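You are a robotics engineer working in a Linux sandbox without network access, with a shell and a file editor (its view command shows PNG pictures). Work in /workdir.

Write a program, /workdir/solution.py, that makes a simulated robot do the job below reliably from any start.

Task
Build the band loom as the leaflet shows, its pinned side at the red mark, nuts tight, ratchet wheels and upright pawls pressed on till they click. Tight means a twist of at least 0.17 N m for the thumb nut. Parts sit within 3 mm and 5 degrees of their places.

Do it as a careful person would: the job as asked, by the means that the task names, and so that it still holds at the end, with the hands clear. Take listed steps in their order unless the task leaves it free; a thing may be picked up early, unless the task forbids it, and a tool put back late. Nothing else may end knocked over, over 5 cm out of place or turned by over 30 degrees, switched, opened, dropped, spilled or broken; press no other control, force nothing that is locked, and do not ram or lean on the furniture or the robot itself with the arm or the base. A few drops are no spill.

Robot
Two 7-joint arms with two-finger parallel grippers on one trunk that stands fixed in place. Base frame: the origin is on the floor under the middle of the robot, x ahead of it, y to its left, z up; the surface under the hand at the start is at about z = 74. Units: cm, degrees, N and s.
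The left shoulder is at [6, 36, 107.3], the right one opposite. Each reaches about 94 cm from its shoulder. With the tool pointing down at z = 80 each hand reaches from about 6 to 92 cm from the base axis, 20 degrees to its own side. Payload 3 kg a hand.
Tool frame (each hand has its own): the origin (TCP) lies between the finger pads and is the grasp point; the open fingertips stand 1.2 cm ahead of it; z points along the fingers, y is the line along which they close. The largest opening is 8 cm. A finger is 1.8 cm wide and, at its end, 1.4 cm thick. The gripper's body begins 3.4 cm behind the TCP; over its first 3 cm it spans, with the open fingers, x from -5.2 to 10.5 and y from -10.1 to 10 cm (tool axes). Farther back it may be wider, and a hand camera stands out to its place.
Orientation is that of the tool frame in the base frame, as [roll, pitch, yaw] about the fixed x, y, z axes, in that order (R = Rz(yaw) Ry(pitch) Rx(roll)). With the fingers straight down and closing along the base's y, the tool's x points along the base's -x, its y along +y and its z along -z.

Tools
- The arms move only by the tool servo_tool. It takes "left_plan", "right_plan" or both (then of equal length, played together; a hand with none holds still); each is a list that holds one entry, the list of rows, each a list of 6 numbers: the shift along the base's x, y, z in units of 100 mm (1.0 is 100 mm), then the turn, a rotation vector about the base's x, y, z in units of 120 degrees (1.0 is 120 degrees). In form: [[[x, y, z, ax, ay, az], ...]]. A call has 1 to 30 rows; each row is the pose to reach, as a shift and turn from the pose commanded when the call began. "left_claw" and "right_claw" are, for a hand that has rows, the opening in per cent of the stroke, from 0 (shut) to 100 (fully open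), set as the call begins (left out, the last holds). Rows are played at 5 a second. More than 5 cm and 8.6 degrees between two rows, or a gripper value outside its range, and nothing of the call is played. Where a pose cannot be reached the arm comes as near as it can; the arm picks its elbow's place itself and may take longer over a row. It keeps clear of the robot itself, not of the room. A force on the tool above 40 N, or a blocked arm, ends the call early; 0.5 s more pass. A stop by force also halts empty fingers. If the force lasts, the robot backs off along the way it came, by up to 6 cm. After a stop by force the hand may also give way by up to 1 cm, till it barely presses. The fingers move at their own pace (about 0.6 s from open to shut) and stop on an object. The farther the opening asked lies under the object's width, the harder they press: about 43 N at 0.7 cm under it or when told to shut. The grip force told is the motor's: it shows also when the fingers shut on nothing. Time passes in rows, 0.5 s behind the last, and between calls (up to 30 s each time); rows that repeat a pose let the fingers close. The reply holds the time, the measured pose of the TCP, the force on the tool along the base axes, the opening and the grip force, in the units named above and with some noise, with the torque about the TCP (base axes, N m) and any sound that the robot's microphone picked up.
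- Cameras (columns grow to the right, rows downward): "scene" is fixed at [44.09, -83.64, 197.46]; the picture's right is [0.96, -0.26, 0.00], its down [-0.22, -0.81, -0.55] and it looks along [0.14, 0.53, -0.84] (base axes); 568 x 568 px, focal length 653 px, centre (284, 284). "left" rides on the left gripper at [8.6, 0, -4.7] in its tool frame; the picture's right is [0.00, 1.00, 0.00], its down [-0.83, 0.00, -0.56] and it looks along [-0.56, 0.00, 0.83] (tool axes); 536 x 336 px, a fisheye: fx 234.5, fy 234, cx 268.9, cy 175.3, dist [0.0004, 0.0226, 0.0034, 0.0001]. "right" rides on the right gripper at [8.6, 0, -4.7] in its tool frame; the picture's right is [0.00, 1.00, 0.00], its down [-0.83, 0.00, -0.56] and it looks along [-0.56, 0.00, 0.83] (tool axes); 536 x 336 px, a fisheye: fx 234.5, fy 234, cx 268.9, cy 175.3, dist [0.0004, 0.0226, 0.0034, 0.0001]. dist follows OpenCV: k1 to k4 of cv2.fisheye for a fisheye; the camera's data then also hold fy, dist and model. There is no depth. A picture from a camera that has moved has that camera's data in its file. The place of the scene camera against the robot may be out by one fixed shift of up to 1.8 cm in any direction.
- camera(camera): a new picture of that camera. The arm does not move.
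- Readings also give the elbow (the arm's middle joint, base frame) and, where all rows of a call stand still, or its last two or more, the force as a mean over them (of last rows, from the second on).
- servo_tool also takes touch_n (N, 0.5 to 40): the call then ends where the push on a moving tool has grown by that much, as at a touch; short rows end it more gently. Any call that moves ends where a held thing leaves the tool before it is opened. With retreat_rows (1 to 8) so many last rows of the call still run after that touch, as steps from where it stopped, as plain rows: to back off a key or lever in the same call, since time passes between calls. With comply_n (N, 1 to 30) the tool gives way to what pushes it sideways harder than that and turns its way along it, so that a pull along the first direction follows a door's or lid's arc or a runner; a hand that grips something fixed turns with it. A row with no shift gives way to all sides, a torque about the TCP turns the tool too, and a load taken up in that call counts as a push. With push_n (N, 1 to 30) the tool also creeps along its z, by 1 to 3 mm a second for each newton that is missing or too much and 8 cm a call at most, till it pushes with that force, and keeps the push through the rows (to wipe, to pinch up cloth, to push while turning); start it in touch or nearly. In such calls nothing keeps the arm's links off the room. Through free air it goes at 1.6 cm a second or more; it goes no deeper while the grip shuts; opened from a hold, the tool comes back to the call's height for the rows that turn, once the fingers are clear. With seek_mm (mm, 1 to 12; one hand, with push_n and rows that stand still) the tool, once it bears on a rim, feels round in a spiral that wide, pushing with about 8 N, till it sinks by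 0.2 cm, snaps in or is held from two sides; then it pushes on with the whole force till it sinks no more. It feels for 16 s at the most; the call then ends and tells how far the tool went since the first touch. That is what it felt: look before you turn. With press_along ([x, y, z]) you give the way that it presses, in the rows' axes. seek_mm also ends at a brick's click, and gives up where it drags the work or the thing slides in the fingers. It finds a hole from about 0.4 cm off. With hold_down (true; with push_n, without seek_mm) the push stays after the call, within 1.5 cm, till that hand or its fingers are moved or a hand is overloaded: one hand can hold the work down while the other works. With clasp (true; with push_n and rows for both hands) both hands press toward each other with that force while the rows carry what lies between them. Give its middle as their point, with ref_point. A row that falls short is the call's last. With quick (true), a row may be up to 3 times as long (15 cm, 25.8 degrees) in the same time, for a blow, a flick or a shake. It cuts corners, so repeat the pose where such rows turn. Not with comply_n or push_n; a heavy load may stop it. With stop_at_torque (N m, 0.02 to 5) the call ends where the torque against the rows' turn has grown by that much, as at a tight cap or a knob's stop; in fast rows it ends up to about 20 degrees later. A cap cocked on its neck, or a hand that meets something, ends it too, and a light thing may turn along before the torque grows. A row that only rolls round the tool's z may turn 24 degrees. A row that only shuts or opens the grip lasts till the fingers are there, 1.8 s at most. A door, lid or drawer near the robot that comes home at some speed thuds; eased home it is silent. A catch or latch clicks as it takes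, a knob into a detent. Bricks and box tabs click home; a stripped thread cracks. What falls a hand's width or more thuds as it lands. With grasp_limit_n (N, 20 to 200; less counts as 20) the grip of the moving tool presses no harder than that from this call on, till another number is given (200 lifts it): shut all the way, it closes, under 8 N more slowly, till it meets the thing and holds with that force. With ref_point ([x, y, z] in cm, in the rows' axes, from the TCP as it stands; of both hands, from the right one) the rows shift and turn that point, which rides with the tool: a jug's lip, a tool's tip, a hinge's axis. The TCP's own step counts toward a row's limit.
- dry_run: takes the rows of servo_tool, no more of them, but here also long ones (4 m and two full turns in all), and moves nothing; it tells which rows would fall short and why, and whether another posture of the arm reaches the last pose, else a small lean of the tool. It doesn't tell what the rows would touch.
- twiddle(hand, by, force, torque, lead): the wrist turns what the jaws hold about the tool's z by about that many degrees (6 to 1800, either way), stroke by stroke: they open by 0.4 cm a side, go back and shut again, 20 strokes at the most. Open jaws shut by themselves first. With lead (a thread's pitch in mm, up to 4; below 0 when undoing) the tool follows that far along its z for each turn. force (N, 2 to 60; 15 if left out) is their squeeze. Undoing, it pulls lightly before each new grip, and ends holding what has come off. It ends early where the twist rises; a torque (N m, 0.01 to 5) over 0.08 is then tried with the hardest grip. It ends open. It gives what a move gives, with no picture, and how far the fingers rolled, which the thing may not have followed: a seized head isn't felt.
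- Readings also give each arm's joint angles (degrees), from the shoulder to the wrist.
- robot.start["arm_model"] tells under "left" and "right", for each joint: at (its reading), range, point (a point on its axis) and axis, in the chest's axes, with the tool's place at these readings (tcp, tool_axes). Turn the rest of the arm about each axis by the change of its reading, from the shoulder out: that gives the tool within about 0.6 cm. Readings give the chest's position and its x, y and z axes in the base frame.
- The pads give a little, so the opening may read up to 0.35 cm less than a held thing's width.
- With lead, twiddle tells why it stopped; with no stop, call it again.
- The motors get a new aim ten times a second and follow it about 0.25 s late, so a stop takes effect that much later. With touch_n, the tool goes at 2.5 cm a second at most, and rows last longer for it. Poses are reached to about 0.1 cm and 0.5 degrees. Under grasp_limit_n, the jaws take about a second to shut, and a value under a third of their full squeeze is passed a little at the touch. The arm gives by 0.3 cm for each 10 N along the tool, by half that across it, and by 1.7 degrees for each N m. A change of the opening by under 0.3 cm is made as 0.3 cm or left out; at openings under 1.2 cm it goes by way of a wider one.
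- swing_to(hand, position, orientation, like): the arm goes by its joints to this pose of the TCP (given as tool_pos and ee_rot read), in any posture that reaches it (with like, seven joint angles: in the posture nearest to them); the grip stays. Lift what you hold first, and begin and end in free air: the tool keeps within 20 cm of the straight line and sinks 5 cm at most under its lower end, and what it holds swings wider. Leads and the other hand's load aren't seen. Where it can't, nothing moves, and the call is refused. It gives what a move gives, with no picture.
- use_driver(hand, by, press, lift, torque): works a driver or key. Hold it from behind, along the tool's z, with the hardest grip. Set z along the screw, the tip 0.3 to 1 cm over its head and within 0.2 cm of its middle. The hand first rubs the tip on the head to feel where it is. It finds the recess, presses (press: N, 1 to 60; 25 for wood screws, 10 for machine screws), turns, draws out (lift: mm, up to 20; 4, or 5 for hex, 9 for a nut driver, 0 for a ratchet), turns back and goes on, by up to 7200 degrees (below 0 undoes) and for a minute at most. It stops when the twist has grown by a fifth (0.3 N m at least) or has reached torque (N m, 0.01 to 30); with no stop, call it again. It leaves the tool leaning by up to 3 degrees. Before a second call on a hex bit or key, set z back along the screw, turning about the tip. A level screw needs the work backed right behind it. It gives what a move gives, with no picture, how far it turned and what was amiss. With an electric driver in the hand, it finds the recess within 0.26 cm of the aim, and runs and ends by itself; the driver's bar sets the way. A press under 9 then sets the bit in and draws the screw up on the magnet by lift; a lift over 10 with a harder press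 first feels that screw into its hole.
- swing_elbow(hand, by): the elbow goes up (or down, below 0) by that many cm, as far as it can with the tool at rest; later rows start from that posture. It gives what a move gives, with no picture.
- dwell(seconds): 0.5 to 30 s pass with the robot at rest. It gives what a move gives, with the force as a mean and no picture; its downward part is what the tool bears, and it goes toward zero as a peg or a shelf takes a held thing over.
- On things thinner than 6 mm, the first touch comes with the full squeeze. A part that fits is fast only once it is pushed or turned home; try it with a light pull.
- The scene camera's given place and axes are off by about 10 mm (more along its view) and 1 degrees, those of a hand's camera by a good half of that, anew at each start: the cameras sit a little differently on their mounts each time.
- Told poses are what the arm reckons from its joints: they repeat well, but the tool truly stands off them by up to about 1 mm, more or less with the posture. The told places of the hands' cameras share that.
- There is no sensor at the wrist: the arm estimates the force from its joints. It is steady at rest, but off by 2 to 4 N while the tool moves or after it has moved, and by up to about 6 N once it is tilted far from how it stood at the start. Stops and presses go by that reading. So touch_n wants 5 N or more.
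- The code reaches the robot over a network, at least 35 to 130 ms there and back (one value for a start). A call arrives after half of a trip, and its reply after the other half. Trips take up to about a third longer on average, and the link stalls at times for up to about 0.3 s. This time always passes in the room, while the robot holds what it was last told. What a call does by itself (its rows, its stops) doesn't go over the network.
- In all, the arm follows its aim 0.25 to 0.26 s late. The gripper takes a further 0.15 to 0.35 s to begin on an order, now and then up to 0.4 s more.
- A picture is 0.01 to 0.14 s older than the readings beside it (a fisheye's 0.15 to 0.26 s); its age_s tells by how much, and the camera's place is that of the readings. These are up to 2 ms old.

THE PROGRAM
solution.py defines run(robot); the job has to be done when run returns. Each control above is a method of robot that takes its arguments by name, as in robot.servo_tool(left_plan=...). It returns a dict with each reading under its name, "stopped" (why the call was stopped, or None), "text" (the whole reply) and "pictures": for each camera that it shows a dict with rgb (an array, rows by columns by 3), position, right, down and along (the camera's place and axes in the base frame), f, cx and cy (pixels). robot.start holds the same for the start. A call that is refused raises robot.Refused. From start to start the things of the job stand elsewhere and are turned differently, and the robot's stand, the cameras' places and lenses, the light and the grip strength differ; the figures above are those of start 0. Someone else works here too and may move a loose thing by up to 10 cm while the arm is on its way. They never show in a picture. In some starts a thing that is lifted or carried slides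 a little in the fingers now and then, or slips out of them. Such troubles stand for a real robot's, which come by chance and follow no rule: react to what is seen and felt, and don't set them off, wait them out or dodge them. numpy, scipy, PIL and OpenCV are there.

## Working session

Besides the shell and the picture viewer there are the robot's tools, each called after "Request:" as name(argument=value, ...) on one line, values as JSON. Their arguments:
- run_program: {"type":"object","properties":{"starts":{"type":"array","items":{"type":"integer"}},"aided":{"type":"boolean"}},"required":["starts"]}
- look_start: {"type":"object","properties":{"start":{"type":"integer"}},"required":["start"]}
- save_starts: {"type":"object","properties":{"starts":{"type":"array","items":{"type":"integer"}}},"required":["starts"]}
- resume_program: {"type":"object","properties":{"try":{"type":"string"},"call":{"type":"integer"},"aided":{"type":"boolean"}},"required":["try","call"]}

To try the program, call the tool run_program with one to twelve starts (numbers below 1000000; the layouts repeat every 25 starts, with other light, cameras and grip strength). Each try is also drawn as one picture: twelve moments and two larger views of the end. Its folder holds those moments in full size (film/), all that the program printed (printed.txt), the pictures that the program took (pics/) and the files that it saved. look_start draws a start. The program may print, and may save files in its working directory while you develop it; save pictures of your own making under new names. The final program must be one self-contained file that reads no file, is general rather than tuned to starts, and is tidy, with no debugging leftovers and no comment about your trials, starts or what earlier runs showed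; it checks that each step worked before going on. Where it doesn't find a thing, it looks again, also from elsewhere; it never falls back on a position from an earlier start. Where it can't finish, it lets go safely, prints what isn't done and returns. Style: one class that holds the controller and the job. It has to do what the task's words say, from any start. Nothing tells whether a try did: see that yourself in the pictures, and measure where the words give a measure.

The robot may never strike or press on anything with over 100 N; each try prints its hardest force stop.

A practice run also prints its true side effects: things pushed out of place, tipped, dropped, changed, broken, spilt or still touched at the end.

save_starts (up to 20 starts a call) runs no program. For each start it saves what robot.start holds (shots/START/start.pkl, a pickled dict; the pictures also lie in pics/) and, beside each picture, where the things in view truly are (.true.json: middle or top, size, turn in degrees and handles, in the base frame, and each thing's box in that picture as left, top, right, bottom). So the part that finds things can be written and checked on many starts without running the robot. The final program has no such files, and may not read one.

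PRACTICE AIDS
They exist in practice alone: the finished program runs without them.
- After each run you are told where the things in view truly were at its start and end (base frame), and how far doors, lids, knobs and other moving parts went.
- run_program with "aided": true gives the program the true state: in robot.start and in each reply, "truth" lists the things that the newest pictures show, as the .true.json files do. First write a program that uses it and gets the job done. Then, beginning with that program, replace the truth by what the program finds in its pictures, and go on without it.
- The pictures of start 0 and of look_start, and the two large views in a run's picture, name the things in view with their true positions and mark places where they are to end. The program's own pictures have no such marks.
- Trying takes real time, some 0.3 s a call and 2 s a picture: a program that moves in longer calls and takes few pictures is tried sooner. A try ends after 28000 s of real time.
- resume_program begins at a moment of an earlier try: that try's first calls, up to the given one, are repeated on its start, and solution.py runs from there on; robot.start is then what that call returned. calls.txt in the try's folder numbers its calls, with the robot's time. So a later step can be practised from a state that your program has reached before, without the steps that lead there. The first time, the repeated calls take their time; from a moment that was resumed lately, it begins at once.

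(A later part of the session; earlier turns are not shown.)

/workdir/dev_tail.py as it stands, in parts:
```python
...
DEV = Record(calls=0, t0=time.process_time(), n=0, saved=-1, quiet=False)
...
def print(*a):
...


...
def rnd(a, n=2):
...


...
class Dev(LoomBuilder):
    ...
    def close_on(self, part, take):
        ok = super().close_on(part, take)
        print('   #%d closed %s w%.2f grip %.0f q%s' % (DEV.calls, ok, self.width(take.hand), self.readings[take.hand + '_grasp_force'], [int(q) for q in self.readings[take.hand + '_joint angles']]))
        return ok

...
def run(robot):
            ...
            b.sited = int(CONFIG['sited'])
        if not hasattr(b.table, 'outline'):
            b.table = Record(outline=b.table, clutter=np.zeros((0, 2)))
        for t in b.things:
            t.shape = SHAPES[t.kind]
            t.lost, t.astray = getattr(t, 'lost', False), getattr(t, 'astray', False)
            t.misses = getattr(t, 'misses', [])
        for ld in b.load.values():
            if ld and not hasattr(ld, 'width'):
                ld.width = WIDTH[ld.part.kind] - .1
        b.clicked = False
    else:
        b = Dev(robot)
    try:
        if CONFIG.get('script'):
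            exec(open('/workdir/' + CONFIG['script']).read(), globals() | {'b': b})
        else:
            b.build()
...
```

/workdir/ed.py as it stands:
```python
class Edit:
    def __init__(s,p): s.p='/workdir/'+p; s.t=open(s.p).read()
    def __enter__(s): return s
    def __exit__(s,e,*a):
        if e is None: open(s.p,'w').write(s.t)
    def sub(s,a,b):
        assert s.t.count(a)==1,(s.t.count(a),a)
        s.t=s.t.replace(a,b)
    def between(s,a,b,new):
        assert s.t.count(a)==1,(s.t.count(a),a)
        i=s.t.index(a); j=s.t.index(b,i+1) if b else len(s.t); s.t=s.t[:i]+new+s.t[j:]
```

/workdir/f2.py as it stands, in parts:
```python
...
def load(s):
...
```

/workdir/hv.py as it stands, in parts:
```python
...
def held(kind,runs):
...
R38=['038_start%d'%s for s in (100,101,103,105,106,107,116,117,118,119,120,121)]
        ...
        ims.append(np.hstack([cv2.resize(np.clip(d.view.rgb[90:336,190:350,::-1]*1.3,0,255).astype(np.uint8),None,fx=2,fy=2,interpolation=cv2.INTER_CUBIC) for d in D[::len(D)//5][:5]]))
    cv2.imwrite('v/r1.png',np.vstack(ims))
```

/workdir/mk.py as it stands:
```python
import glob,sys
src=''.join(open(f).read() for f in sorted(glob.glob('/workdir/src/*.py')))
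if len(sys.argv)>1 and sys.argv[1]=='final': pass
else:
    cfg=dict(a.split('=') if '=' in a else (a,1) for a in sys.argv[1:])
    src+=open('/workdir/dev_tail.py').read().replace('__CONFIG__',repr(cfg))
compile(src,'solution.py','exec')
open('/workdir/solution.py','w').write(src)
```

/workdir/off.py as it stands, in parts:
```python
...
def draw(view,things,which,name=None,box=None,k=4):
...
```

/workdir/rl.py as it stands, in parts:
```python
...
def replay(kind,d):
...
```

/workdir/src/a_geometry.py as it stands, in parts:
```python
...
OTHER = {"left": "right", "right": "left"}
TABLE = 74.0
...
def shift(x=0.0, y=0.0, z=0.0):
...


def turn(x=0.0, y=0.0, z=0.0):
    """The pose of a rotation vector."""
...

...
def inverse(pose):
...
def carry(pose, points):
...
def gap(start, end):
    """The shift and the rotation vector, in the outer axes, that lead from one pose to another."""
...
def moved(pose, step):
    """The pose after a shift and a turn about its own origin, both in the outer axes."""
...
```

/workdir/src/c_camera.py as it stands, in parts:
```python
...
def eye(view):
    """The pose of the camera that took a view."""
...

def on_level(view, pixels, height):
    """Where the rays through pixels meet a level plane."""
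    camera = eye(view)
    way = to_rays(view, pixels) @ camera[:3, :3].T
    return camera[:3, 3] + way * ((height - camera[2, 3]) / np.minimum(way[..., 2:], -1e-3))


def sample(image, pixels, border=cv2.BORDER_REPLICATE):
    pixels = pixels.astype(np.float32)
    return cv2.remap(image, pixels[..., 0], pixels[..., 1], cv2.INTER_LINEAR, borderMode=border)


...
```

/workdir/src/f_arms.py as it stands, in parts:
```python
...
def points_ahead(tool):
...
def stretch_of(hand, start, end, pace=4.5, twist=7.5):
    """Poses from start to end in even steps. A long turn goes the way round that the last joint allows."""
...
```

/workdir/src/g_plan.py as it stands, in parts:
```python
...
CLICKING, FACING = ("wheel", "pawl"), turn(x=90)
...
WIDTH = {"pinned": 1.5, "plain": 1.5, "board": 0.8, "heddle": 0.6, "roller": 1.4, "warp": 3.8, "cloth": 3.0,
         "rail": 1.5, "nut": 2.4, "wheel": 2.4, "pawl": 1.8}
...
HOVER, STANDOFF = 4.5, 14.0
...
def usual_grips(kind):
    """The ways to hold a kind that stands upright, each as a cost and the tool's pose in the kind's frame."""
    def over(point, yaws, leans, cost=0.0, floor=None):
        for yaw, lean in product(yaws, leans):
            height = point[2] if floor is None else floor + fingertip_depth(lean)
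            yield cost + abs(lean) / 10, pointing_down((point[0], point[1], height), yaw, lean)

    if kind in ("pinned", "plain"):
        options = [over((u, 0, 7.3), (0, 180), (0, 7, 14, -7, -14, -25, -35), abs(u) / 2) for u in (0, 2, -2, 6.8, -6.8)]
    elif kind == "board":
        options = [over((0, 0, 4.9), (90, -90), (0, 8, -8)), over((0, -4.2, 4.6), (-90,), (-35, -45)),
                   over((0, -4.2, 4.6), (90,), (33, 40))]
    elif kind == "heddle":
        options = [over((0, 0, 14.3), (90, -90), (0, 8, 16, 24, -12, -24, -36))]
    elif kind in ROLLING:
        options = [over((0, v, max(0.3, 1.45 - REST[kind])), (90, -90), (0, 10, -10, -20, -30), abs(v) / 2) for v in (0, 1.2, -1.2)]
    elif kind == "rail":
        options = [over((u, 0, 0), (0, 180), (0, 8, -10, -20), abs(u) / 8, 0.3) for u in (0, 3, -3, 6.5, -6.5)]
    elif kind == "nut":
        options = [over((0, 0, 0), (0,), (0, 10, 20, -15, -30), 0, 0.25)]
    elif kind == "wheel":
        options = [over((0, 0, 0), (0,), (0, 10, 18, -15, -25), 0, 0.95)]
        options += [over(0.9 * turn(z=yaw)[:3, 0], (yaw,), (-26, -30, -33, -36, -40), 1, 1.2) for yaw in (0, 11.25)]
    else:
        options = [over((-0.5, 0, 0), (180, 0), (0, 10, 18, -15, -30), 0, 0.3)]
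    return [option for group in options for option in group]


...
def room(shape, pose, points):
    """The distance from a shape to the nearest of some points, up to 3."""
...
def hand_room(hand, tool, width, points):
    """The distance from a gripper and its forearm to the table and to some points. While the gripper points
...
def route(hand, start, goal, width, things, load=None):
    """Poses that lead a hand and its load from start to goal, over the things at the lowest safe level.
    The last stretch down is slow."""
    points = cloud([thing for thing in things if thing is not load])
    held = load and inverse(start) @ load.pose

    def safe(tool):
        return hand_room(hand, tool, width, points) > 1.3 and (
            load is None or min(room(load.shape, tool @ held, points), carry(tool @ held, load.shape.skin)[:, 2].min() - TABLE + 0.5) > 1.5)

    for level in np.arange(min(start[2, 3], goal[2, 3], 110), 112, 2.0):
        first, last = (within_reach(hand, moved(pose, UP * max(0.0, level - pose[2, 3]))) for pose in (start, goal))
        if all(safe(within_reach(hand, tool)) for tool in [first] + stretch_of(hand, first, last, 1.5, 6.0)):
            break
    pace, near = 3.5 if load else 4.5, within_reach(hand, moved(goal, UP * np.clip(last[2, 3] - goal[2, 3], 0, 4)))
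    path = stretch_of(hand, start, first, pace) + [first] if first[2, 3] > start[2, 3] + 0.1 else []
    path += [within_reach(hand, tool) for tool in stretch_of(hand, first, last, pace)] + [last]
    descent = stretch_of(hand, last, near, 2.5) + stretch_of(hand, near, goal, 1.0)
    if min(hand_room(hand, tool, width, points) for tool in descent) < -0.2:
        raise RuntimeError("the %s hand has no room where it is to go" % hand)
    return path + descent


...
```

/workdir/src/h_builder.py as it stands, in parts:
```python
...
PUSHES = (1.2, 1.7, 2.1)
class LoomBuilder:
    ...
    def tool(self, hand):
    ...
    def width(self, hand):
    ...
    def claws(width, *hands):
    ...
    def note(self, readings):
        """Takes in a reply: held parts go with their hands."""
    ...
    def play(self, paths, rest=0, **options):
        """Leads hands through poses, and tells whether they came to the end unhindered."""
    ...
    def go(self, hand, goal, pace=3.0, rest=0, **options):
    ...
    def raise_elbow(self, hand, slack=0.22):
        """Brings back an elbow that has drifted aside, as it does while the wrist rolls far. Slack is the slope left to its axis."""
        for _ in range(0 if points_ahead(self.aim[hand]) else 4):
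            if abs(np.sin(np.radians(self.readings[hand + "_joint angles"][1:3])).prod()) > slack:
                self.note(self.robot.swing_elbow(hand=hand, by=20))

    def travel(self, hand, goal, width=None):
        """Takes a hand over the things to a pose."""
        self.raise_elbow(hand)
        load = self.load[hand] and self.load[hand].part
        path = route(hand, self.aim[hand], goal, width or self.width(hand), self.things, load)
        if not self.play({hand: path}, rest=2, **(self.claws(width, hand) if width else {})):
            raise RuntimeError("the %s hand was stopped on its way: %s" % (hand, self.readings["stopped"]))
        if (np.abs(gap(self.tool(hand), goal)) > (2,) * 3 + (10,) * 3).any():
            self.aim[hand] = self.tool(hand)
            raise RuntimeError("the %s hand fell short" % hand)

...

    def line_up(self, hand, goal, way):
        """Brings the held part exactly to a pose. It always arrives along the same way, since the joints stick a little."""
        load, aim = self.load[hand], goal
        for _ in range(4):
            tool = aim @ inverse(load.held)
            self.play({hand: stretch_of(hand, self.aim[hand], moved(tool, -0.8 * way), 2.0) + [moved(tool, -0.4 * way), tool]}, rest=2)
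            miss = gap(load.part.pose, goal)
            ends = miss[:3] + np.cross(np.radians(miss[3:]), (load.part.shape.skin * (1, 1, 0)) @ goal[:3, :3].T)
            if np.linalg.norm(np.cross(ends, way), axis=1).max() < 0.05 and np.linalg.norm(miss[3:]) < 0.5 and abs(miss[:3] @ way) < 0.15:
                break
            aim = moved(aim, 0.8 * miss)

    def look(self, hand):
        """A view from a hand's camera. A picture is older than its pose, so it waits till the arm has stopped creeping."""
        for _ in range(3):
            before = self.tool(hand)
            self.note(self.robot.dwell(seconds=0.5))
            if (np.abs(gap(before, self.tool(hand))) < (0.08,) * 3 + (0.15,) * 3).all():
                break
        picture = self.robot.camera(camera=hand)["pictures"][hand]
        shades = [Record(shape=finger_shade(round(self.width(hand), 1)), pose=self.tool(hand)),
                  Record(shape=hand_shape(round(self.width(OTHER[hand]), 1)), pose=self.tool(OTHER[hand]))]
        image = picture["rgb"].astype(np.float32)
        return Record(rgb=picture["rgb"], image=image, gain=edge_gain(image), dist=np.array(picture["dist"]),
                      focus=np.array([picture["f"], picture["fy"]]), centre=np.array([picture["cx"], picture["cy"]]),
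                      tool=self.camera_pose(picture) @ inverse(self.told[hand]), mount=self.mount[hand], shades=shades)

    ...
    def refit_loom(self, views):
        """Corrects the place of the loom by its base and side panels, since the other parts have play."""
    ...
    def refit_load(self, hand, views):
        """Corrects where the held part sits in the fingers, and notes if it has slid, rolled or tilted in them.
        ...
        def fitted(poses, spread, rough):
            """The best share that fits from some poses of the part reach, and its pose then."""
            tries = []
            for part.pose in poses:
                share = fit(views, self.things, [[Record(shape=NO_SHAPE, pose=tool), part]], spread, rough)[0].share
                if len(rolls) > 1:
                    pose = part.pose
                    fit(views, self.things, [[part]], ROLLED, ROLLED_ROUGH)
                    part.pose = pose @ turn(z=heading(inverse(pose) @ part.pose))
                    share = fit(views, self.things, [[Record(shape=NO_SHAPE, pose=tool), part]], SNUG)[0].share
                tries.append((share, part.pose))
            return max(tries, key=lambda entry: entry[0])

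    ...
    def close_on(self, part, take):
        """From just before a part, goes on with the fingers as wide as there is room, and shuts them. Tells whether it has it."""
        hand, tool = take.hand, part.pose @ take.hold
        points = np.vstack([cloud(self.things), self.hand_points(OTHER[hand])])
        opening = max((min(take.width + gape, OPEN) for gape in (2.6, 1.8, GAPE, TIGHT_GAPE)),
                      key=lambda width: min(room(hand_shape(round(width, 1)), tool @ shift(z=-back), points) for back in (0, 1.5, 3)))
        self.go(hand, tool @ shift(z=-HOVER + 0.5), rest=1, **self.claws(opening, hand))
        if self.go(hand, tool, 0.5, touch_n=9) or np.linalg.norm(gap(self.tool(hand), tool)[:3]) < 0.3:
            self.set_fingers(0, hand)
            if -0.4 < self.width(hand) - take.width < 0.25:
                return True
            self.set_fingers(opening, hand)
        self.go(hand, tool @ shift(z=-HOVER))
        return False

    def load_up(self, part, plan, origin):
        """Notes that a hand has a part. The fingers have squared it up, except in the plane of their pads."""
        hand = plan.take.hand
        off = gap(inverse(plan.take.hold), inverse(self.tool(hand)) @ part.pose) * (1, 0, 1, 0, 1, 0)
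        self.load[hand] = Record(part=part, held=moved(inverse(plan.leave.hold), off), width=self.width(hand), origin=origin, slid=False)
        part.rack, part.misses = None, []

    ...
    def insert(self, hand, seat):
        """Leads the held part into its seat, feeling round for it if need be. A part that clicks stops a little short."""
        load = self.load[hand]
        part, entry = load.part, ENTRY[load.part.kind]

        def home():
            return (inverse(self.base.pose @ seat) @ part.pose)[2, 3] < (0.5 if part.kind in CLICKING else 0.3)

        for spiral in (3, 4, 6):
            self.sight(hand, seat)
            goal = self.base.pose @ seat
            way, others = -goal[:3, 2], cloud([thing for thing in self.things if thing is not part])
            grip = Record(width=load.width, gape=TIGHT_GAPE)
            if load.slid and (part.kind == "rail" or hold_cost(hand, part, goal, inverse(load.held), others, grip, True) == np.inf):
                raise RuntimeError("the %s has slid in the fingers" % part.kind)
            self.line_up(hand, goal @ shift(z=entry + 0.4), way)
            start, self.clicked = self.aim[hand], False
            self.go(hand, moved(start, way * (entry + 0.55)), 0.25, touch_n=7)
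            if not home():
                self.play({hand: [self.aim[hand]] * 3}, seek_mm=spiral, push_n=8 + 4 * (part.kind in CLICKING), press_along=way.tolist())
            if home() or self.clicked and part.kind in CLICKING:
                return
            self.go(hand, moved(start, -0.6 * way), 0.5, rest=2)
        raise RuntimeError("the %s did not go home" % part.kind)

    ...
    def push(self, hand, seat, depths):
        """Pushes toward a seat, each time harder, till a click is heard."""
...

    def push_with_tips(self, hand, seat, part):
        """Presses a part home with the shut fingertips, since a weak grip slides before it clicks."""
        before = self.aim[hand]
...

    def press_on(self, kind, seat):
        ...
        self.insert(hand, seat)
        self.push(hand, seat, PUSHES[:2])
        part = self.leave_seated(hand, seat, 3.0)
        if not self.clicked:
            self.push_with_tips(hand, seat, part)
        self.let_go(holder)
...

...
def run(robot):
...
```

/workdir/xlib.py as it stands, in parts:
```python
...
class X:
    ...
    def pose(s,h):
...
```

```bash
cd /workdir && cat > t1.py <<'E'
from rl import *
ims=[]
D=held('heddle',R38)
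for d in D:
    r=replay('heddle',d)
    if r is None: continue
    print(d.run[-3:],d.call,d.z,rnd([r.share,r.final]),rnd(r.step,2))
    if (d.run[-3:],d.call) in (('116',210),('101',199),('116',226)) or d is D[0]:
        v=d.view; v2=Record(**v.__dict__); v2.rgb=np.clip(255*(v.rgb/255.)**.7,0,255).astype(np.uint8)
        im=np.ascontiguousarray(draw(v2,[r.thing],[r.thing],None,(215,60,325,320),4)); cv2.putText(im,'%s %d %.2f'%(d.run[-3:],d.call,r.final),(4,14),0,.5,(0,255,255),1); ims.append(im)
cv2.imwrite('v/r1.png',np.hstack(ims))
E
python3 t1.py; sed -n 150,159p src/b_shapes.py
```

```text
100 217 [-0.0, 0.0, -1.0] [0.98, 0.98] [0.05, 0.01, -0.04, 0.02, 0.1, 0.09]
101 199 [0.0, 0.0, -1.0] [0.75, 0.98] [-0.14, -0.04, 1.21, 0.09, 1.27, -0.02]
103 209 [0.0, 0.0, -1.0] [0.97, 0.97] [0.05, 0.03, -0.06, -0.02, 0.27, -0.11]
105 227 [-0.0, 0.0, -1.0] [0.91, 0.92] [-0.02, -0.03, -0.04, 0.05, 0.32, 0.2]
106 314 [0.0, -0.0, -1.0] [0.86, 0.87] [0.01, -0.0, -0.09, -0.0, 0.24, 0.12]
107 257 [0.0, -0.0, -1.0] [0.97, 0.97] [-0.02, 0.02, -0.04, 0.06, -0.13, -0.02]
116 210 [-0.0, 0.0, -1.0] [0.79, 0.94] [0.17, 0.04, -0.47, 0.07, 0.37, 0.28]
116 217 [-0.0, 0.0, -1.0] [0.77, 0.94] [0.2, 0.04, -0.45, -0.13, -0.09, 0.49]
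116 226 [-0.0, 0.0, -1.0] [0.66, 0.93] [0.15, 0.04, -0.48, -0.09, -4.62, 0.23]
116 237 [-0.0, 0.0, -1.0] [0.53, 0.79] [0.27, 0.04, -0.59, 0.13, -5.84, 0.19]
116 282 [-0.26, 0.0, -0.97] [0.22, 0.21] [0.01, 0.05, 0.0, 0.02, -0.06, -0.06]
117 224 [-0.0, 0.0, -1.0] [0.87, 0.88] [-0.01, 0.04, -0.14, 0.01, -0.15, -0.05]
118 269 [0.14, 0.03, -0.99] [0.98, 0.98] [0.06, 0.03, -0.04, 0.05, 0.03, -0.12]
119 284 [-0.0, 0.0, -1.0] [0.99, 0.99] [-0.0, 0.02, -0.05, 0.01, -0.1, 0.02]
120 276 [0.0, -0.0, -1.0] [0.9, 0.9] [-0.08, 0.02, -0.02, -0.02, -0.01, 0.05]
121 202 [-0.0, -0.0, -1.0] [0.86, 0.98] [0.06, 0.04, -0.28, 0.12, 1.24, -0.27]
def heddle_shape():
    solids = [block(0.3, 4.45, (0, 8.3), "teal"), block(0.3, 3.85, (8.3, 14.1), "teal"),
              block(0.3, 2.2, (14.1, 14.9), "teal"), block(0.3, 0.8, (14.9, 15.5), "teal")]
    extra = []
    for u in (-0.3, 0.3):
        for side in (-1, 1):
            extra += [line((u, side * 3.85, 8.5), (u, side * 3.85, 13.8), (u, 0, 0), (0, side, 0), 0.2),
                      line((u, side * 3.5, 14.35), (u, side * 1.0, 15.4), (u, 0, 0), (0, side * 0.42, 1), 0.2)]
    return make_shape(solids, extra, plain=(1, 2, 3))
```

View /workdir/v/r1.png

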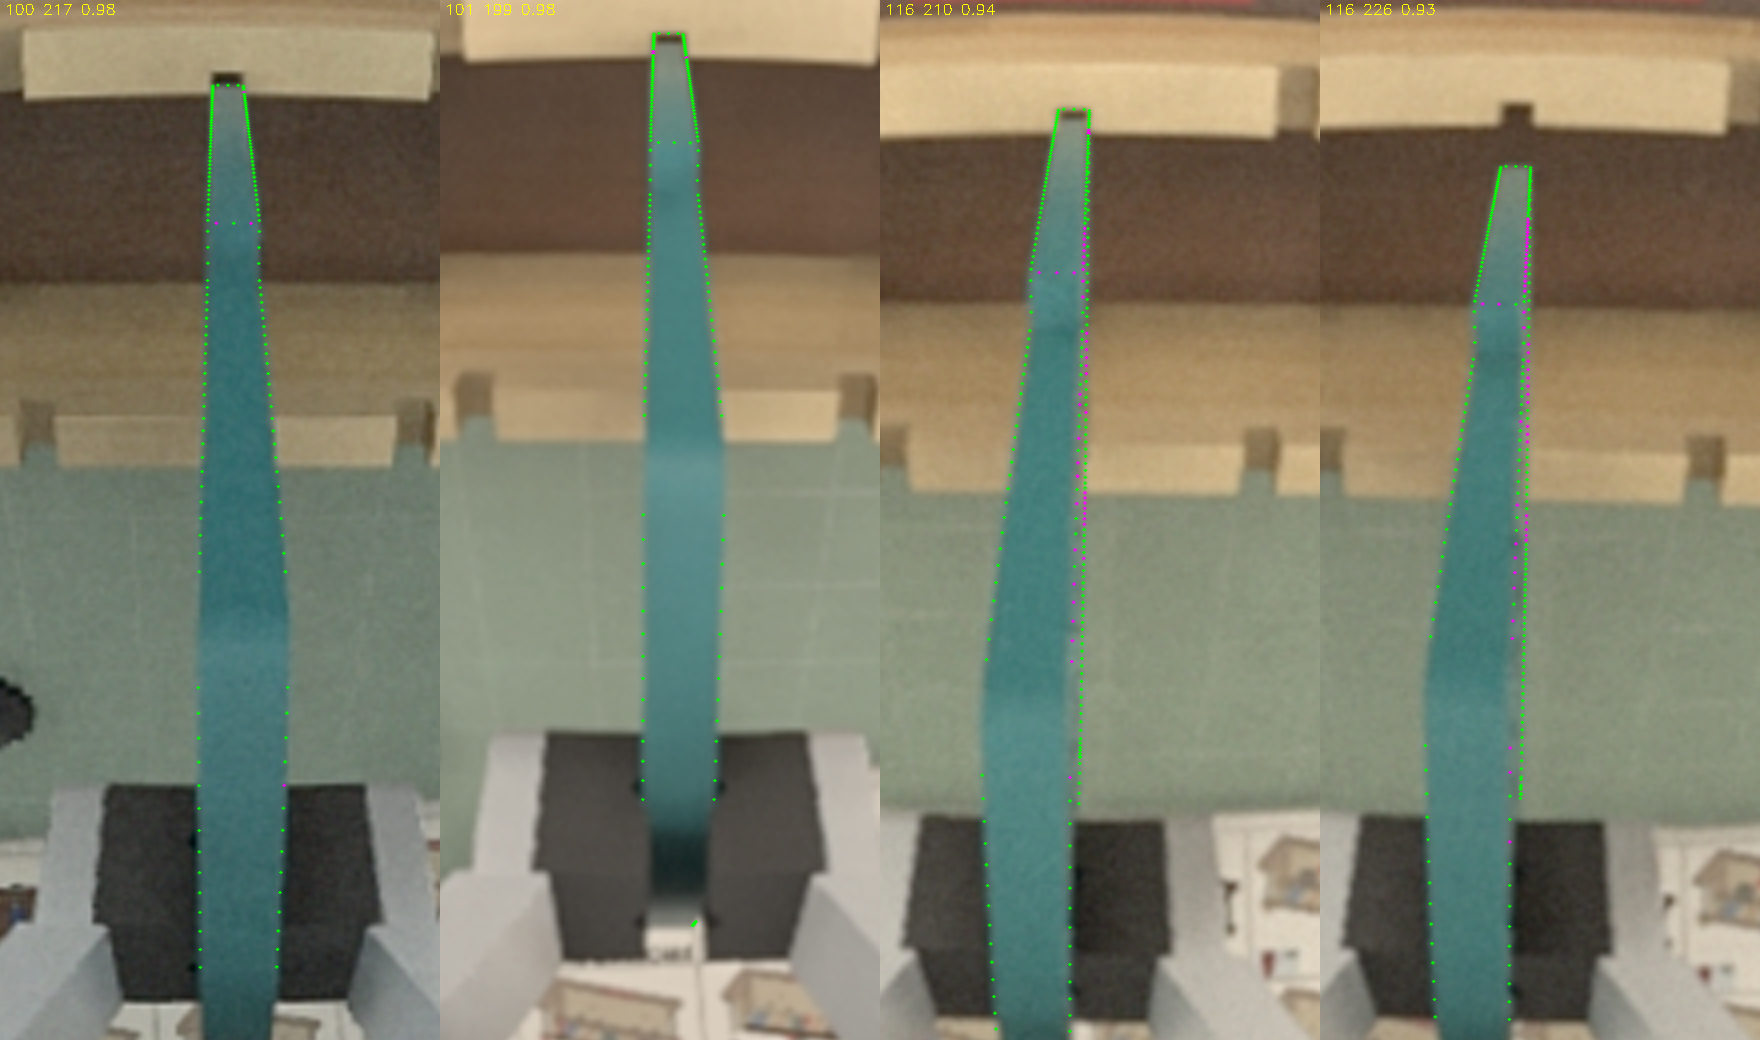

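```bash
cd /workdir && python3 - <<'E'
from ed import *
with Edit('src/c_camera.py') as e:
    e.between('def on_level','def sample','')
with Edit('src/g_plan.py') as e:
    e.sub('(0, 7, 14, -7, -14, -25, -35), abs(u) / 2) for u in (0, 2, -2, 6.8, -6.8)]','(0, 7, 14, -7, -14, -25, -35), u * u / 4) for u in (0, 2, -2, 3.4, -3.4, 6.8, -6.8)]')
    e.sub('''        options += [over(0.9 * turn(z=yaw)[:3, 0], (yaw,), (-26, -30, -33, -36, -40), 1, 1.2) for yaw in (0, 11.25)]
''','''        options += [over(short * turn(z=yaw)[:3, 0], (yaw,), (-26, -30, -33, -36, -40), 10 * short ** 2, 1.05)
                    for short, yaw in product((0.3, 0.6, 0.9), (0, 11.25))]
''')
    e.between('''    def safe(tool):
''','    for level in np.arange(min(start','''    def safe(tool):
        return hand_room(hand, tool, width, points) > 1.3 and (
            load is None or room(load.shape, tool @ held, points) > min(1.6 + load.shape.high.max() / 10, 2.9)
            and carry(tool @ held, load.shape.skin)[:, 2].min() > TABLE + 1)

''')
with Edit('src/h_builder.py') as e:
    e.between('        for _ in range(0 if points_ahead(self.aim[hand]) else 4):','    def travel','''        for _ in range(0 if points_ahead(self.aim[hand]) else 4):
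            before = self.readings[hand + "_joint angles"][1:3]
            if abs(np.sin(np.radians(before)).prod()) > slack:
                self.note(self.robot.swing_elbow(hand=hand, by=20))
            if abs(self.readings[hand + "_joint angles"][2] - before[1]) < 1:
                return

''')
    e.between('    def line_up(self','    def look(self','''    def line_up(self, hand, goal, way, points, slack):
        """Brings the tool to a pose, till some points that ride with it are within a slack of their places.
        It always arrives along the same way, since the joints stick a little."""
        aim = goal
        for _ in range(4):
            self.play({hand: stretch_of(hand, self.aim[hand], moved(aim, -0.8 * way), 2.0) + [moved(aim, -0.4 * way), aim]}, rest=2)
            miss = gap(self.tool(hand), goal)
            ends = miss[:3] + np.cross(np.radians(miss[3:]), points @ goal[:3, :3].T)
            if np.linalg.norm(np.cross(ends, way), axis=1).max() < slack and np.linalg.norm(miss[3:]) < 10 * slack and abs(miss[:3] @ way) < 0.15:
                break
            aim = moved(aim, 0.8 * miss)

''')
    e.sub('''        self.go(hand, tool @ shift(z=-HOVER + 0.5), rest=1, **self.claws(opening, hand))
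        if self.go(hand, tool, 0.5, touch_n=9) or''','''        self.go(hand, tool @ shift(z=-HOVER), **self.claws(opening, hand))
        self.line_up(hand, tool @ shift(z=-3), tool[:3, 2], np.zeros((1, 3)), 0.15)
        if self.go(hand, self.aim[hand] @ shift(z=3), 0.4, touch_n=9) or''')
    e.sub('''            self.line_up(hand, goal @ shift(z=entry + 0.4), way)
''','''            self.line_up(hand, goal @ shift(z=entry + 0.6) @ inverse(load.held), way, carry(load.held, part.shape.skin * (1, 1, 0)), 0.05)
''')
    e.sub('''            start, self.clicked = self.aim[hand], False
            self.go(hand, moved(start, way * (entry + 0.55)), 0.25, touch_n=7)''','''            start, self.clicked, load.pushed = self.aim[hand], False, True
            self.go(hand, moved(start, way * (entry + 0.75)), 0.25, touch_n=7)''')
    e.sub('self.go(hand, moved(start, -0.6 * way), 0.5, rest=2)','self.go(hand, moved(start, -0.5 * way), 0.5, rest=2)')
    e.sub('(0.5 if part.kind in CLICKING else 0.3)','(0.5 if part.kind in CLICKING else max(0.3, entry / 10))')
    e.sub('for spiral in (3, 4, 6):','for spiral in (3, 4, 6) * (2 if part.kind == "heddle" else 1):')
    e.sub('origin=origin, slid=False)','origin=origin,\n                                 slid=False, pushed=False)')
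    e.sub('''"""The best share that fits from some poses of the part reach, and its pose then."""''','''"""The best fit from some poses: its share and the pose. Only a push drives a part deeper into the hand."""''')
    e.sub('''                tries.append((share, part.pose))
''','''                deeper = -(inverse(tool) @ part.pose @ inverse(load.held))[2, 3]
                tries.append((share * (load.pushed or deeper < 0.3), part.pose))
''')
with Edit('dev_tail.py') as e:
    e.sub('''    def line_up(self, hand, goal, way):
        n = DEV.calls
        super().line_up(hand, goal, way)
        print('   #%d lined up in %d: miss %s' % (DEV.calls, DEV.calls - n, rnd(gap(self.load[hand].part.pose, goal), 3)))''','''    def line_up(self, hand, goal, *a):
        n = DEV.calls
        super().line_up(hand, goal, *a)
        print('   #%d lined up in %d: miss %s aim %s' % (DEV.calls, DEV.calls - n, rnd(gap(self.tool(hand), goal)), rnd(gap(goal, self.aim[hand])[:3])))''')
    e.sub('''        print('   #%d closed %s w%.2f grip %.0f q%s' % (DEV.calls, ok, self.width(take.hand), self.readings[take.hand + '_grasp_force'], ''','''        print('   #%d closed %s w%.2f grip %.0f off %s q%s' % (DEV.calls, ok, self.width(take.hand), self.readings[take.hand + '_grasp_force'], rnd(gap(part.pose @ take.hold, self.tool(take.hand))[:3]), ''')
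    e.sub('''            if ld and not hasattr(ld, 'width'):
                ld.width = WIDTH[ld.part.kind] - .1''','''            if ld:
                ld.pushed = getattr(ld, 'pushed', False)''')
with Edit('rl.py') as e:
    e.sub('slid=False)','slid=False,pushed=False)')
E
cat fake.py; (python3 rl.py heddle nut 2>&1 | tail -20 &) ; python3 rl.py roller warp 2>&1 | tail; sleep 10
```

```text
"""Offline check of the planning: a builder whose arms follow at once and whose eyes agree."""
import dev,pickle,sys,time,traceback,re
G=dev.lib('abcdefgh'); globals().update(G)
SC=pickle.load(open('scenes25.pkl','rb'))
G['fit']=lambda *a,**k:[Record(share=1)]
class Refused(Exception): pass
class Fake(LoomBuilder):
    Refused=Refused
    def __init__(self,sc):
        self.robot=self; self.aim={'left':pointing_down((72,44,105),-180,-18),'right':pointing_down((72,-18,105),180,-18)}
        self.load=dict.fromkeys(HANDS); self.w=dict.fromkeys(HANDS,8.0); self.txt=''; self.target=0.6; self.clicked=False
        self.things=[]; rack=None; self.reply()
        for k,p in sc['things']:
            t=new_thing(k,p.copy(),rack if k in('pinned','plain','heddle','board','warp','cloth','roller') else None); self.things.append(t)
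            if k in RACKED: rack=t
        self.base,self.table=self.things[0],Record(outline=sc['hull'],clutter=sc['clutter'])
    def reply(self,stopped=None):
        self.note({'stopped':stopped,'text':'heard: snap','left_joint angles':[0]*7,'right_joint angles':[0]*7}); return self.readings
    def tool(self,h): return self.aim[h]
    def width(self,h): return self.w[h]
    def survey(self): pass
    def raise_elbow(self,h,s=0): pass
    def look(self,h): return None
    def refit(self,v,t): self.target=WIDTH.get(t.kind,0.6); return True
    def close_on(self,part,take): self.target=take.width; return super().close_on(part,take)
    def refit_load(self,h,v): pass
    def sits(self,*a): return True
    def refit_loom(self,*a): pass
    def find_part(self,part): part.lost=False; part.astray=True; part.rack=None
    def twiddle(self,**k): return self.reply('torque asked')
    def swing(self,h,goal,posture): self.aim[h]=goal; self.reply()
    def play(self,paths,rest=0,**o):
        for h,path in paths.items():
            last=self.aim[h]
            for p in path:
                g=gap(last,p); roll=np.linalg.norm(np.cross(g[3:],p[:3,2]))<0.5
                if np.linalg.norm(g[:3])>5 or np.linalg.norm(g[3:])>(24 if roll else 8.6): self.txt+=' BIGSTEP'
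                if p[2,2]<-.5 and arm_of(h,p).length>STRETCH+.6: self.txt+=' FAR'
                if not points_ahead(p) and not points_ahead(last) and abs(arm_of(h,p).spin-arm_of(h,last).spin)>90: self.txt+=' WRAP'
                if len(paths)==1:
                    r=room(hand_shape(round(self.w[h],1)),p,self.hand_points(OTHER[h]))
                    if r<0.1: self.txt+=' HANDS'
                last=p
            self.aim[h]=path[-1]
            if h+'_claw' in o: self.w[h]=o[h+'_claw']/12.5 or self.target
        self.reply(); return True
    def pick(self,part,plan):
        z=(part.pose@plan.take.hold)[:3,2]
        self.txt+=' %s:%s%.0f'%(part.kind[:3],plan.take.hand[0].upper(),np.degrees(np.arccos(min(1,-z[2]))))
        return super().pick(part,plan)
    def take_over(self,part,plan): self.txt+='=PASS'; super().take_over(part,plan)
    def drag(self,part):
        plan=plan_drag(part,self.things,self.table); self.txt+=' DRAG'; super().drag(part); part.pose=moved(part.pose,plan[2])
    def set_down(self,h,g): self.txt+='>(%.0f,%.0f)'%tuple(g[:2,3]); super().set_down(h,g)
    def slide_base(self,path):
        super().slide_base(path); self.txt+=' slide(%.0f,%.0f,%.0f)'%(*self.base.pose[:2,3],heading(self.base.pose))
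def tidy(t): return re.sub(r'( (FAR|HANDS|WRAP|BIGSTEP))\1+',r'\1+',t)
if __name__=='__main__':
  for s in [int(a) for a in sys.argv[1:]] or sorted(SC):
    b=Fake(SC[s]); t0=time.time()
    try:
        b.prepare_site()
        for st in STEPS: b.assemble(*st)
    except Exception as e:
        b.txt+=' FAIL '+repr(e)
        if not isinstance(e,RuntimeError): traceback.print_exc(limit=-3)
    print(s,'%.0fs'%(time.time()-t0),tidy(b.txt),flush=True)
heddle 101 199 [0.75, 0.98] [-0.1, -0.0, 1.2, 0.1, 1.3, -0.0] True
heddle 116 226 [0.66, 0.87] [-0.1, 0.0, -0.3, -0.1, -4.0, 0.0] True
heddle 116 237 [0.53, 0.71] [-0.0, 0.0, -0.2, -0.0, -5.1, 0.1] True
heddle 116 282 [0.22, 0.21] [0.0, 0.0, 0.0, 0.0, -0.1, -0.1] False
heddle 12 mean [0.9, 0.92, 0.02, 0.02, -0.07, 0.02, 0.16, 0.03] sd [0.07, 0.07, 0.05, 0.02, 0.07, 0.04, 0.36, 0.15]
nut 116 490 [0.53, 0.98] [0.0, 0.0, 0.7, -0.0, 2.0, 0.3] True
nut 55 mean [0.94, 0.94, -0.14, 0.01, 0.02, -0.0, 0.3, -0.0] sd [0.05, 0.04, 0.08, 0.03, 0.07, 0.01, 0.14, 0.06]
roller 101 227 [0.54, 0.74] [-0.1, -0.0, -0.1, -0.0, -6.9, -0.2] True
roller 118 359 [0.5, 0.82] [1.2, -0.0, -0.2, 0.0, -0.1, -0.2] True
roller 32 mean [0.83, 0.84, 0.01, 0.01, 0.02, 0.0, 0.12, 0.01] sd [0.09, 0.06, 0.12, 0.02, 0.08, 0.01, 0.2, 0.07]
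warp 119 352 [0.26, 0.75] [0.2, 0.0, -0.1, 0.0, 10.5, -0.2] True
warp 119 361 [0.24, 0.24] [0.2, 0.0, 0.0, 0.0, -0.1, -0.1] False
warp 11 mean [0.7, 0.71, -0.07, 0.01, 0.03, -0.0, 0.1, 0.14] sd [0.04, 0.03, 0.12, 0.02, 0.08, 0.01, 0.28, 0.21]
```

```bash
cd /workdir && python3 - <<'E'
from ed import *
with Edit('src/h_builder.py') as e:
    e.sub('''    def push_with_tips(self''','''    def on_its_pin(self, hand, seat):
        """Whether the held part is seen far enough on its pin or axle to be let go."""
        part, views = self.load[hand].part, [self.look(hand)]
        share = self.refit_load(hand, views)
        self.refit_loom(views + [self.look(OTHER[hand])])
        off = gap(np.eye(4), inverse(self.base.pose @ seat) @ part.pose)
        return share > (0.6 if part.kind == "pawl" else 0.4) and (np.abs(off[:5]) < (0.5, 0.5, 0.7, 12, 12)).all()

    def push_with_tips(self''')
    e.sub('''        self.push(hand, seat, PUSHES[:2])
''','''        self.push(hand, seat, PUSHES[:2])
        if not self.clicked and not self.on_its_pin(hand, seat):
            raise RuntimeError("the %s is not on its pin" % kind)
''')
with Edit('dev_tail.py') as e:
    e.sub('''    def pick(self''','''    def on_its_pin(self, hand, seat):
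        ok = super().on_its_pin(hand, seat)
        print('   #%d on pin %s %s' % (DEV.calls, ok, rnd(gap(np.eye(4), inverse(self.base.pose @ seat) @ self.load[hand].part.pose))))
        return ok

    def pick(self''')
E
(OMP_NUM_THREADS=1 timeout 570 python3 fake.py 0 1 2 3 5 6 7 > f1.txt 2>&1 &); OMP_NUM_THREADS=1 timeout 560 python3 fake.py 20 8 11 12 21 > f2.txt 2>&1; sleep 5; cat f1.txt f2.txt | cut -c1-420
```

```text
0 65s  rai:L0>(72,60) rai:L0>(75,54) nut:R0>(57,-42) slide(60,-10,-90) pin:L0 pla:L0 boa:L33>(78,-6) boa:R0 boa:L33>(78,-6) boa:R0 hed:L0 rol:R0 rol:R0 war:R0 clo:R0 rai:L0 rai:L0 nut:R0 nut:R0 nut:R0 nut:R0 whe:R18 whe:R18 paw:L0 paw:L0
1 83s  rai:L0>(72,69) rai:L0>(75,63) nut:R0>(57,-48) slide(60,-2,-90) pin:L0 pla:L7 boa:L33>(78,-3) boa:R0 boa:L33>(78,3) boa:L0 hed:L0 rol:R0 rol:R0 war:R16 clo:R0 rai:L0 rai:L0 nut:R0 nut:R0 nut:R0 nut:R0 whe:R33>(72,-6) whe:R10 whe:R33>(75,-6) whe:R10 paw:L0 paw:L15>(75,3) paw:L0
2 64s  rai:L0>(72,60) rai:L0>(75,54) nut:R0>(60,-54) nut:R0>(66,-60) slide(60,-13,-90) slide(60,-8,-90) pin:L0 pla:L0 boa:L33>(78,-6) boa:R0 boa:L33>(78,-6) boa:R0 hed:L0 rol:R0 rol:R0 war:R0 clo:R0 rai:L0 rai:L0 nut:R0 nut:R0 nut:R0 nut:R0 whe:R18 whe:R33>(72,-6) whe:R10 paw:L0 paw:L0
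3 80s  rai:L0>(78,54) rai:L0>(81,48) slide(65,-15,-90) pin:L7 pla:L7 boa:L33>(63,9) boa:R0 boa:L33>(63,9) boa:L0 hed:L0 rol:R0 rol:R0 war:R0 clo:R0 rai:L0 rai:L0 nut:R0 nut:R0 nut:R0 nut:R0 whe:R25>(81,-15) whe:R0 whe:R25>(63,9) whe:L0 paw:L0 paw:L0
20 68s  rai:L0>(72,69) rai:L0>(75,63) nut:R0>(81,-18) slide(60,4,-90) pin:L0 pla:L0 boa:L33>(78,6) boa:L0 boa:L33>(78,6) boa:L0 hed:L0 rol:R0 rol:R0 war:R0 clo:R0 rai:L0 rai:L0 nut:L0 nut:R0 nut:R0 nut:R0 whe:R18 whe:R33>(75,0) whe:L0 paw:L0 paw:L0>(78,3) paw:L0
8 69s  rai:L0>(72,66) rai:L0>(75,60) nut:R0>(57,-45) slide(60,-5,-90) pin:L0 pla:L7 boa:L33>(78,-6) boa:R0 boa:L33>(78,-6) boa:R0 hed:L0 rol:R0 rol:R0 war:R0 clo:R0 rai:L0 rai:L0 nut:R0 nut:R0 nut:R0 nut:R0 whe:R25>(75,-3) whe:R0 whe:R30>(75,-3) whe:R0 paw:L0 paw:L0
11 66s  rai:L0>(72,66) rai:L0>(75,60) slide(70,-4,-177) slide(60,-4,-90) pin:L0 pla:L0 boa:L33>(78,-6) boa:R0 boa:L35>(78,-6) boa:R0 hed:L0 rol:R0 rol:R0 war:R0 clo:R0 rai:L0 rai:L0 nut:R0 nut:R0 nut:R0 nut:R0 whe:R25>(75,-3) whe:R0 whe:R30>(75,-3) whe:R0 paw:L0 paw:L0
12 62s  rai:L0>(57,33) rai:L0>(72,54) rai:L0>(75,48) nut:R0>(81,-48) slide(60,-16,-90) pin:L0 pla:L7 boa:L35>(81,-9) boa:R8 boa:L35>(81,-9) boa:R8 hed:L0 rol:R0 rol:R0 war:R0 clo:R0 rai:L0 rai:L0 nut:R0 nut:R0 nut:R0 nut:R0 whe:R0 whe:R25>(75,-3) whe:L0 paw:L0 paw:L0
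21 46s  rai:L0>(72,66) rai:L0>(75,60) nut:R0>(57,-57) slide(60,-5,-90) pin:L0 pla:L0 boa:L33>(78,-6) boa:R0 boa:L35>(78,-6) boa:R0 hed:L0 rol:R0 rol:R0 war:R0 clo:R0 rai:L0 rai:L0 nut:R0 nut:R0 nut:R0 nut:R0 whe:R10 whe:R18 paw:L0 paw:L0
```

```bash
cd /workdir && python3 mk.py && cp -r src old/src_0103e && du -sh runs keep && df -h /workdir | tail -1
```

```text
5.1G	runs
244M	keep
/dev/vda        252G  7.1G   75G   9% /
```

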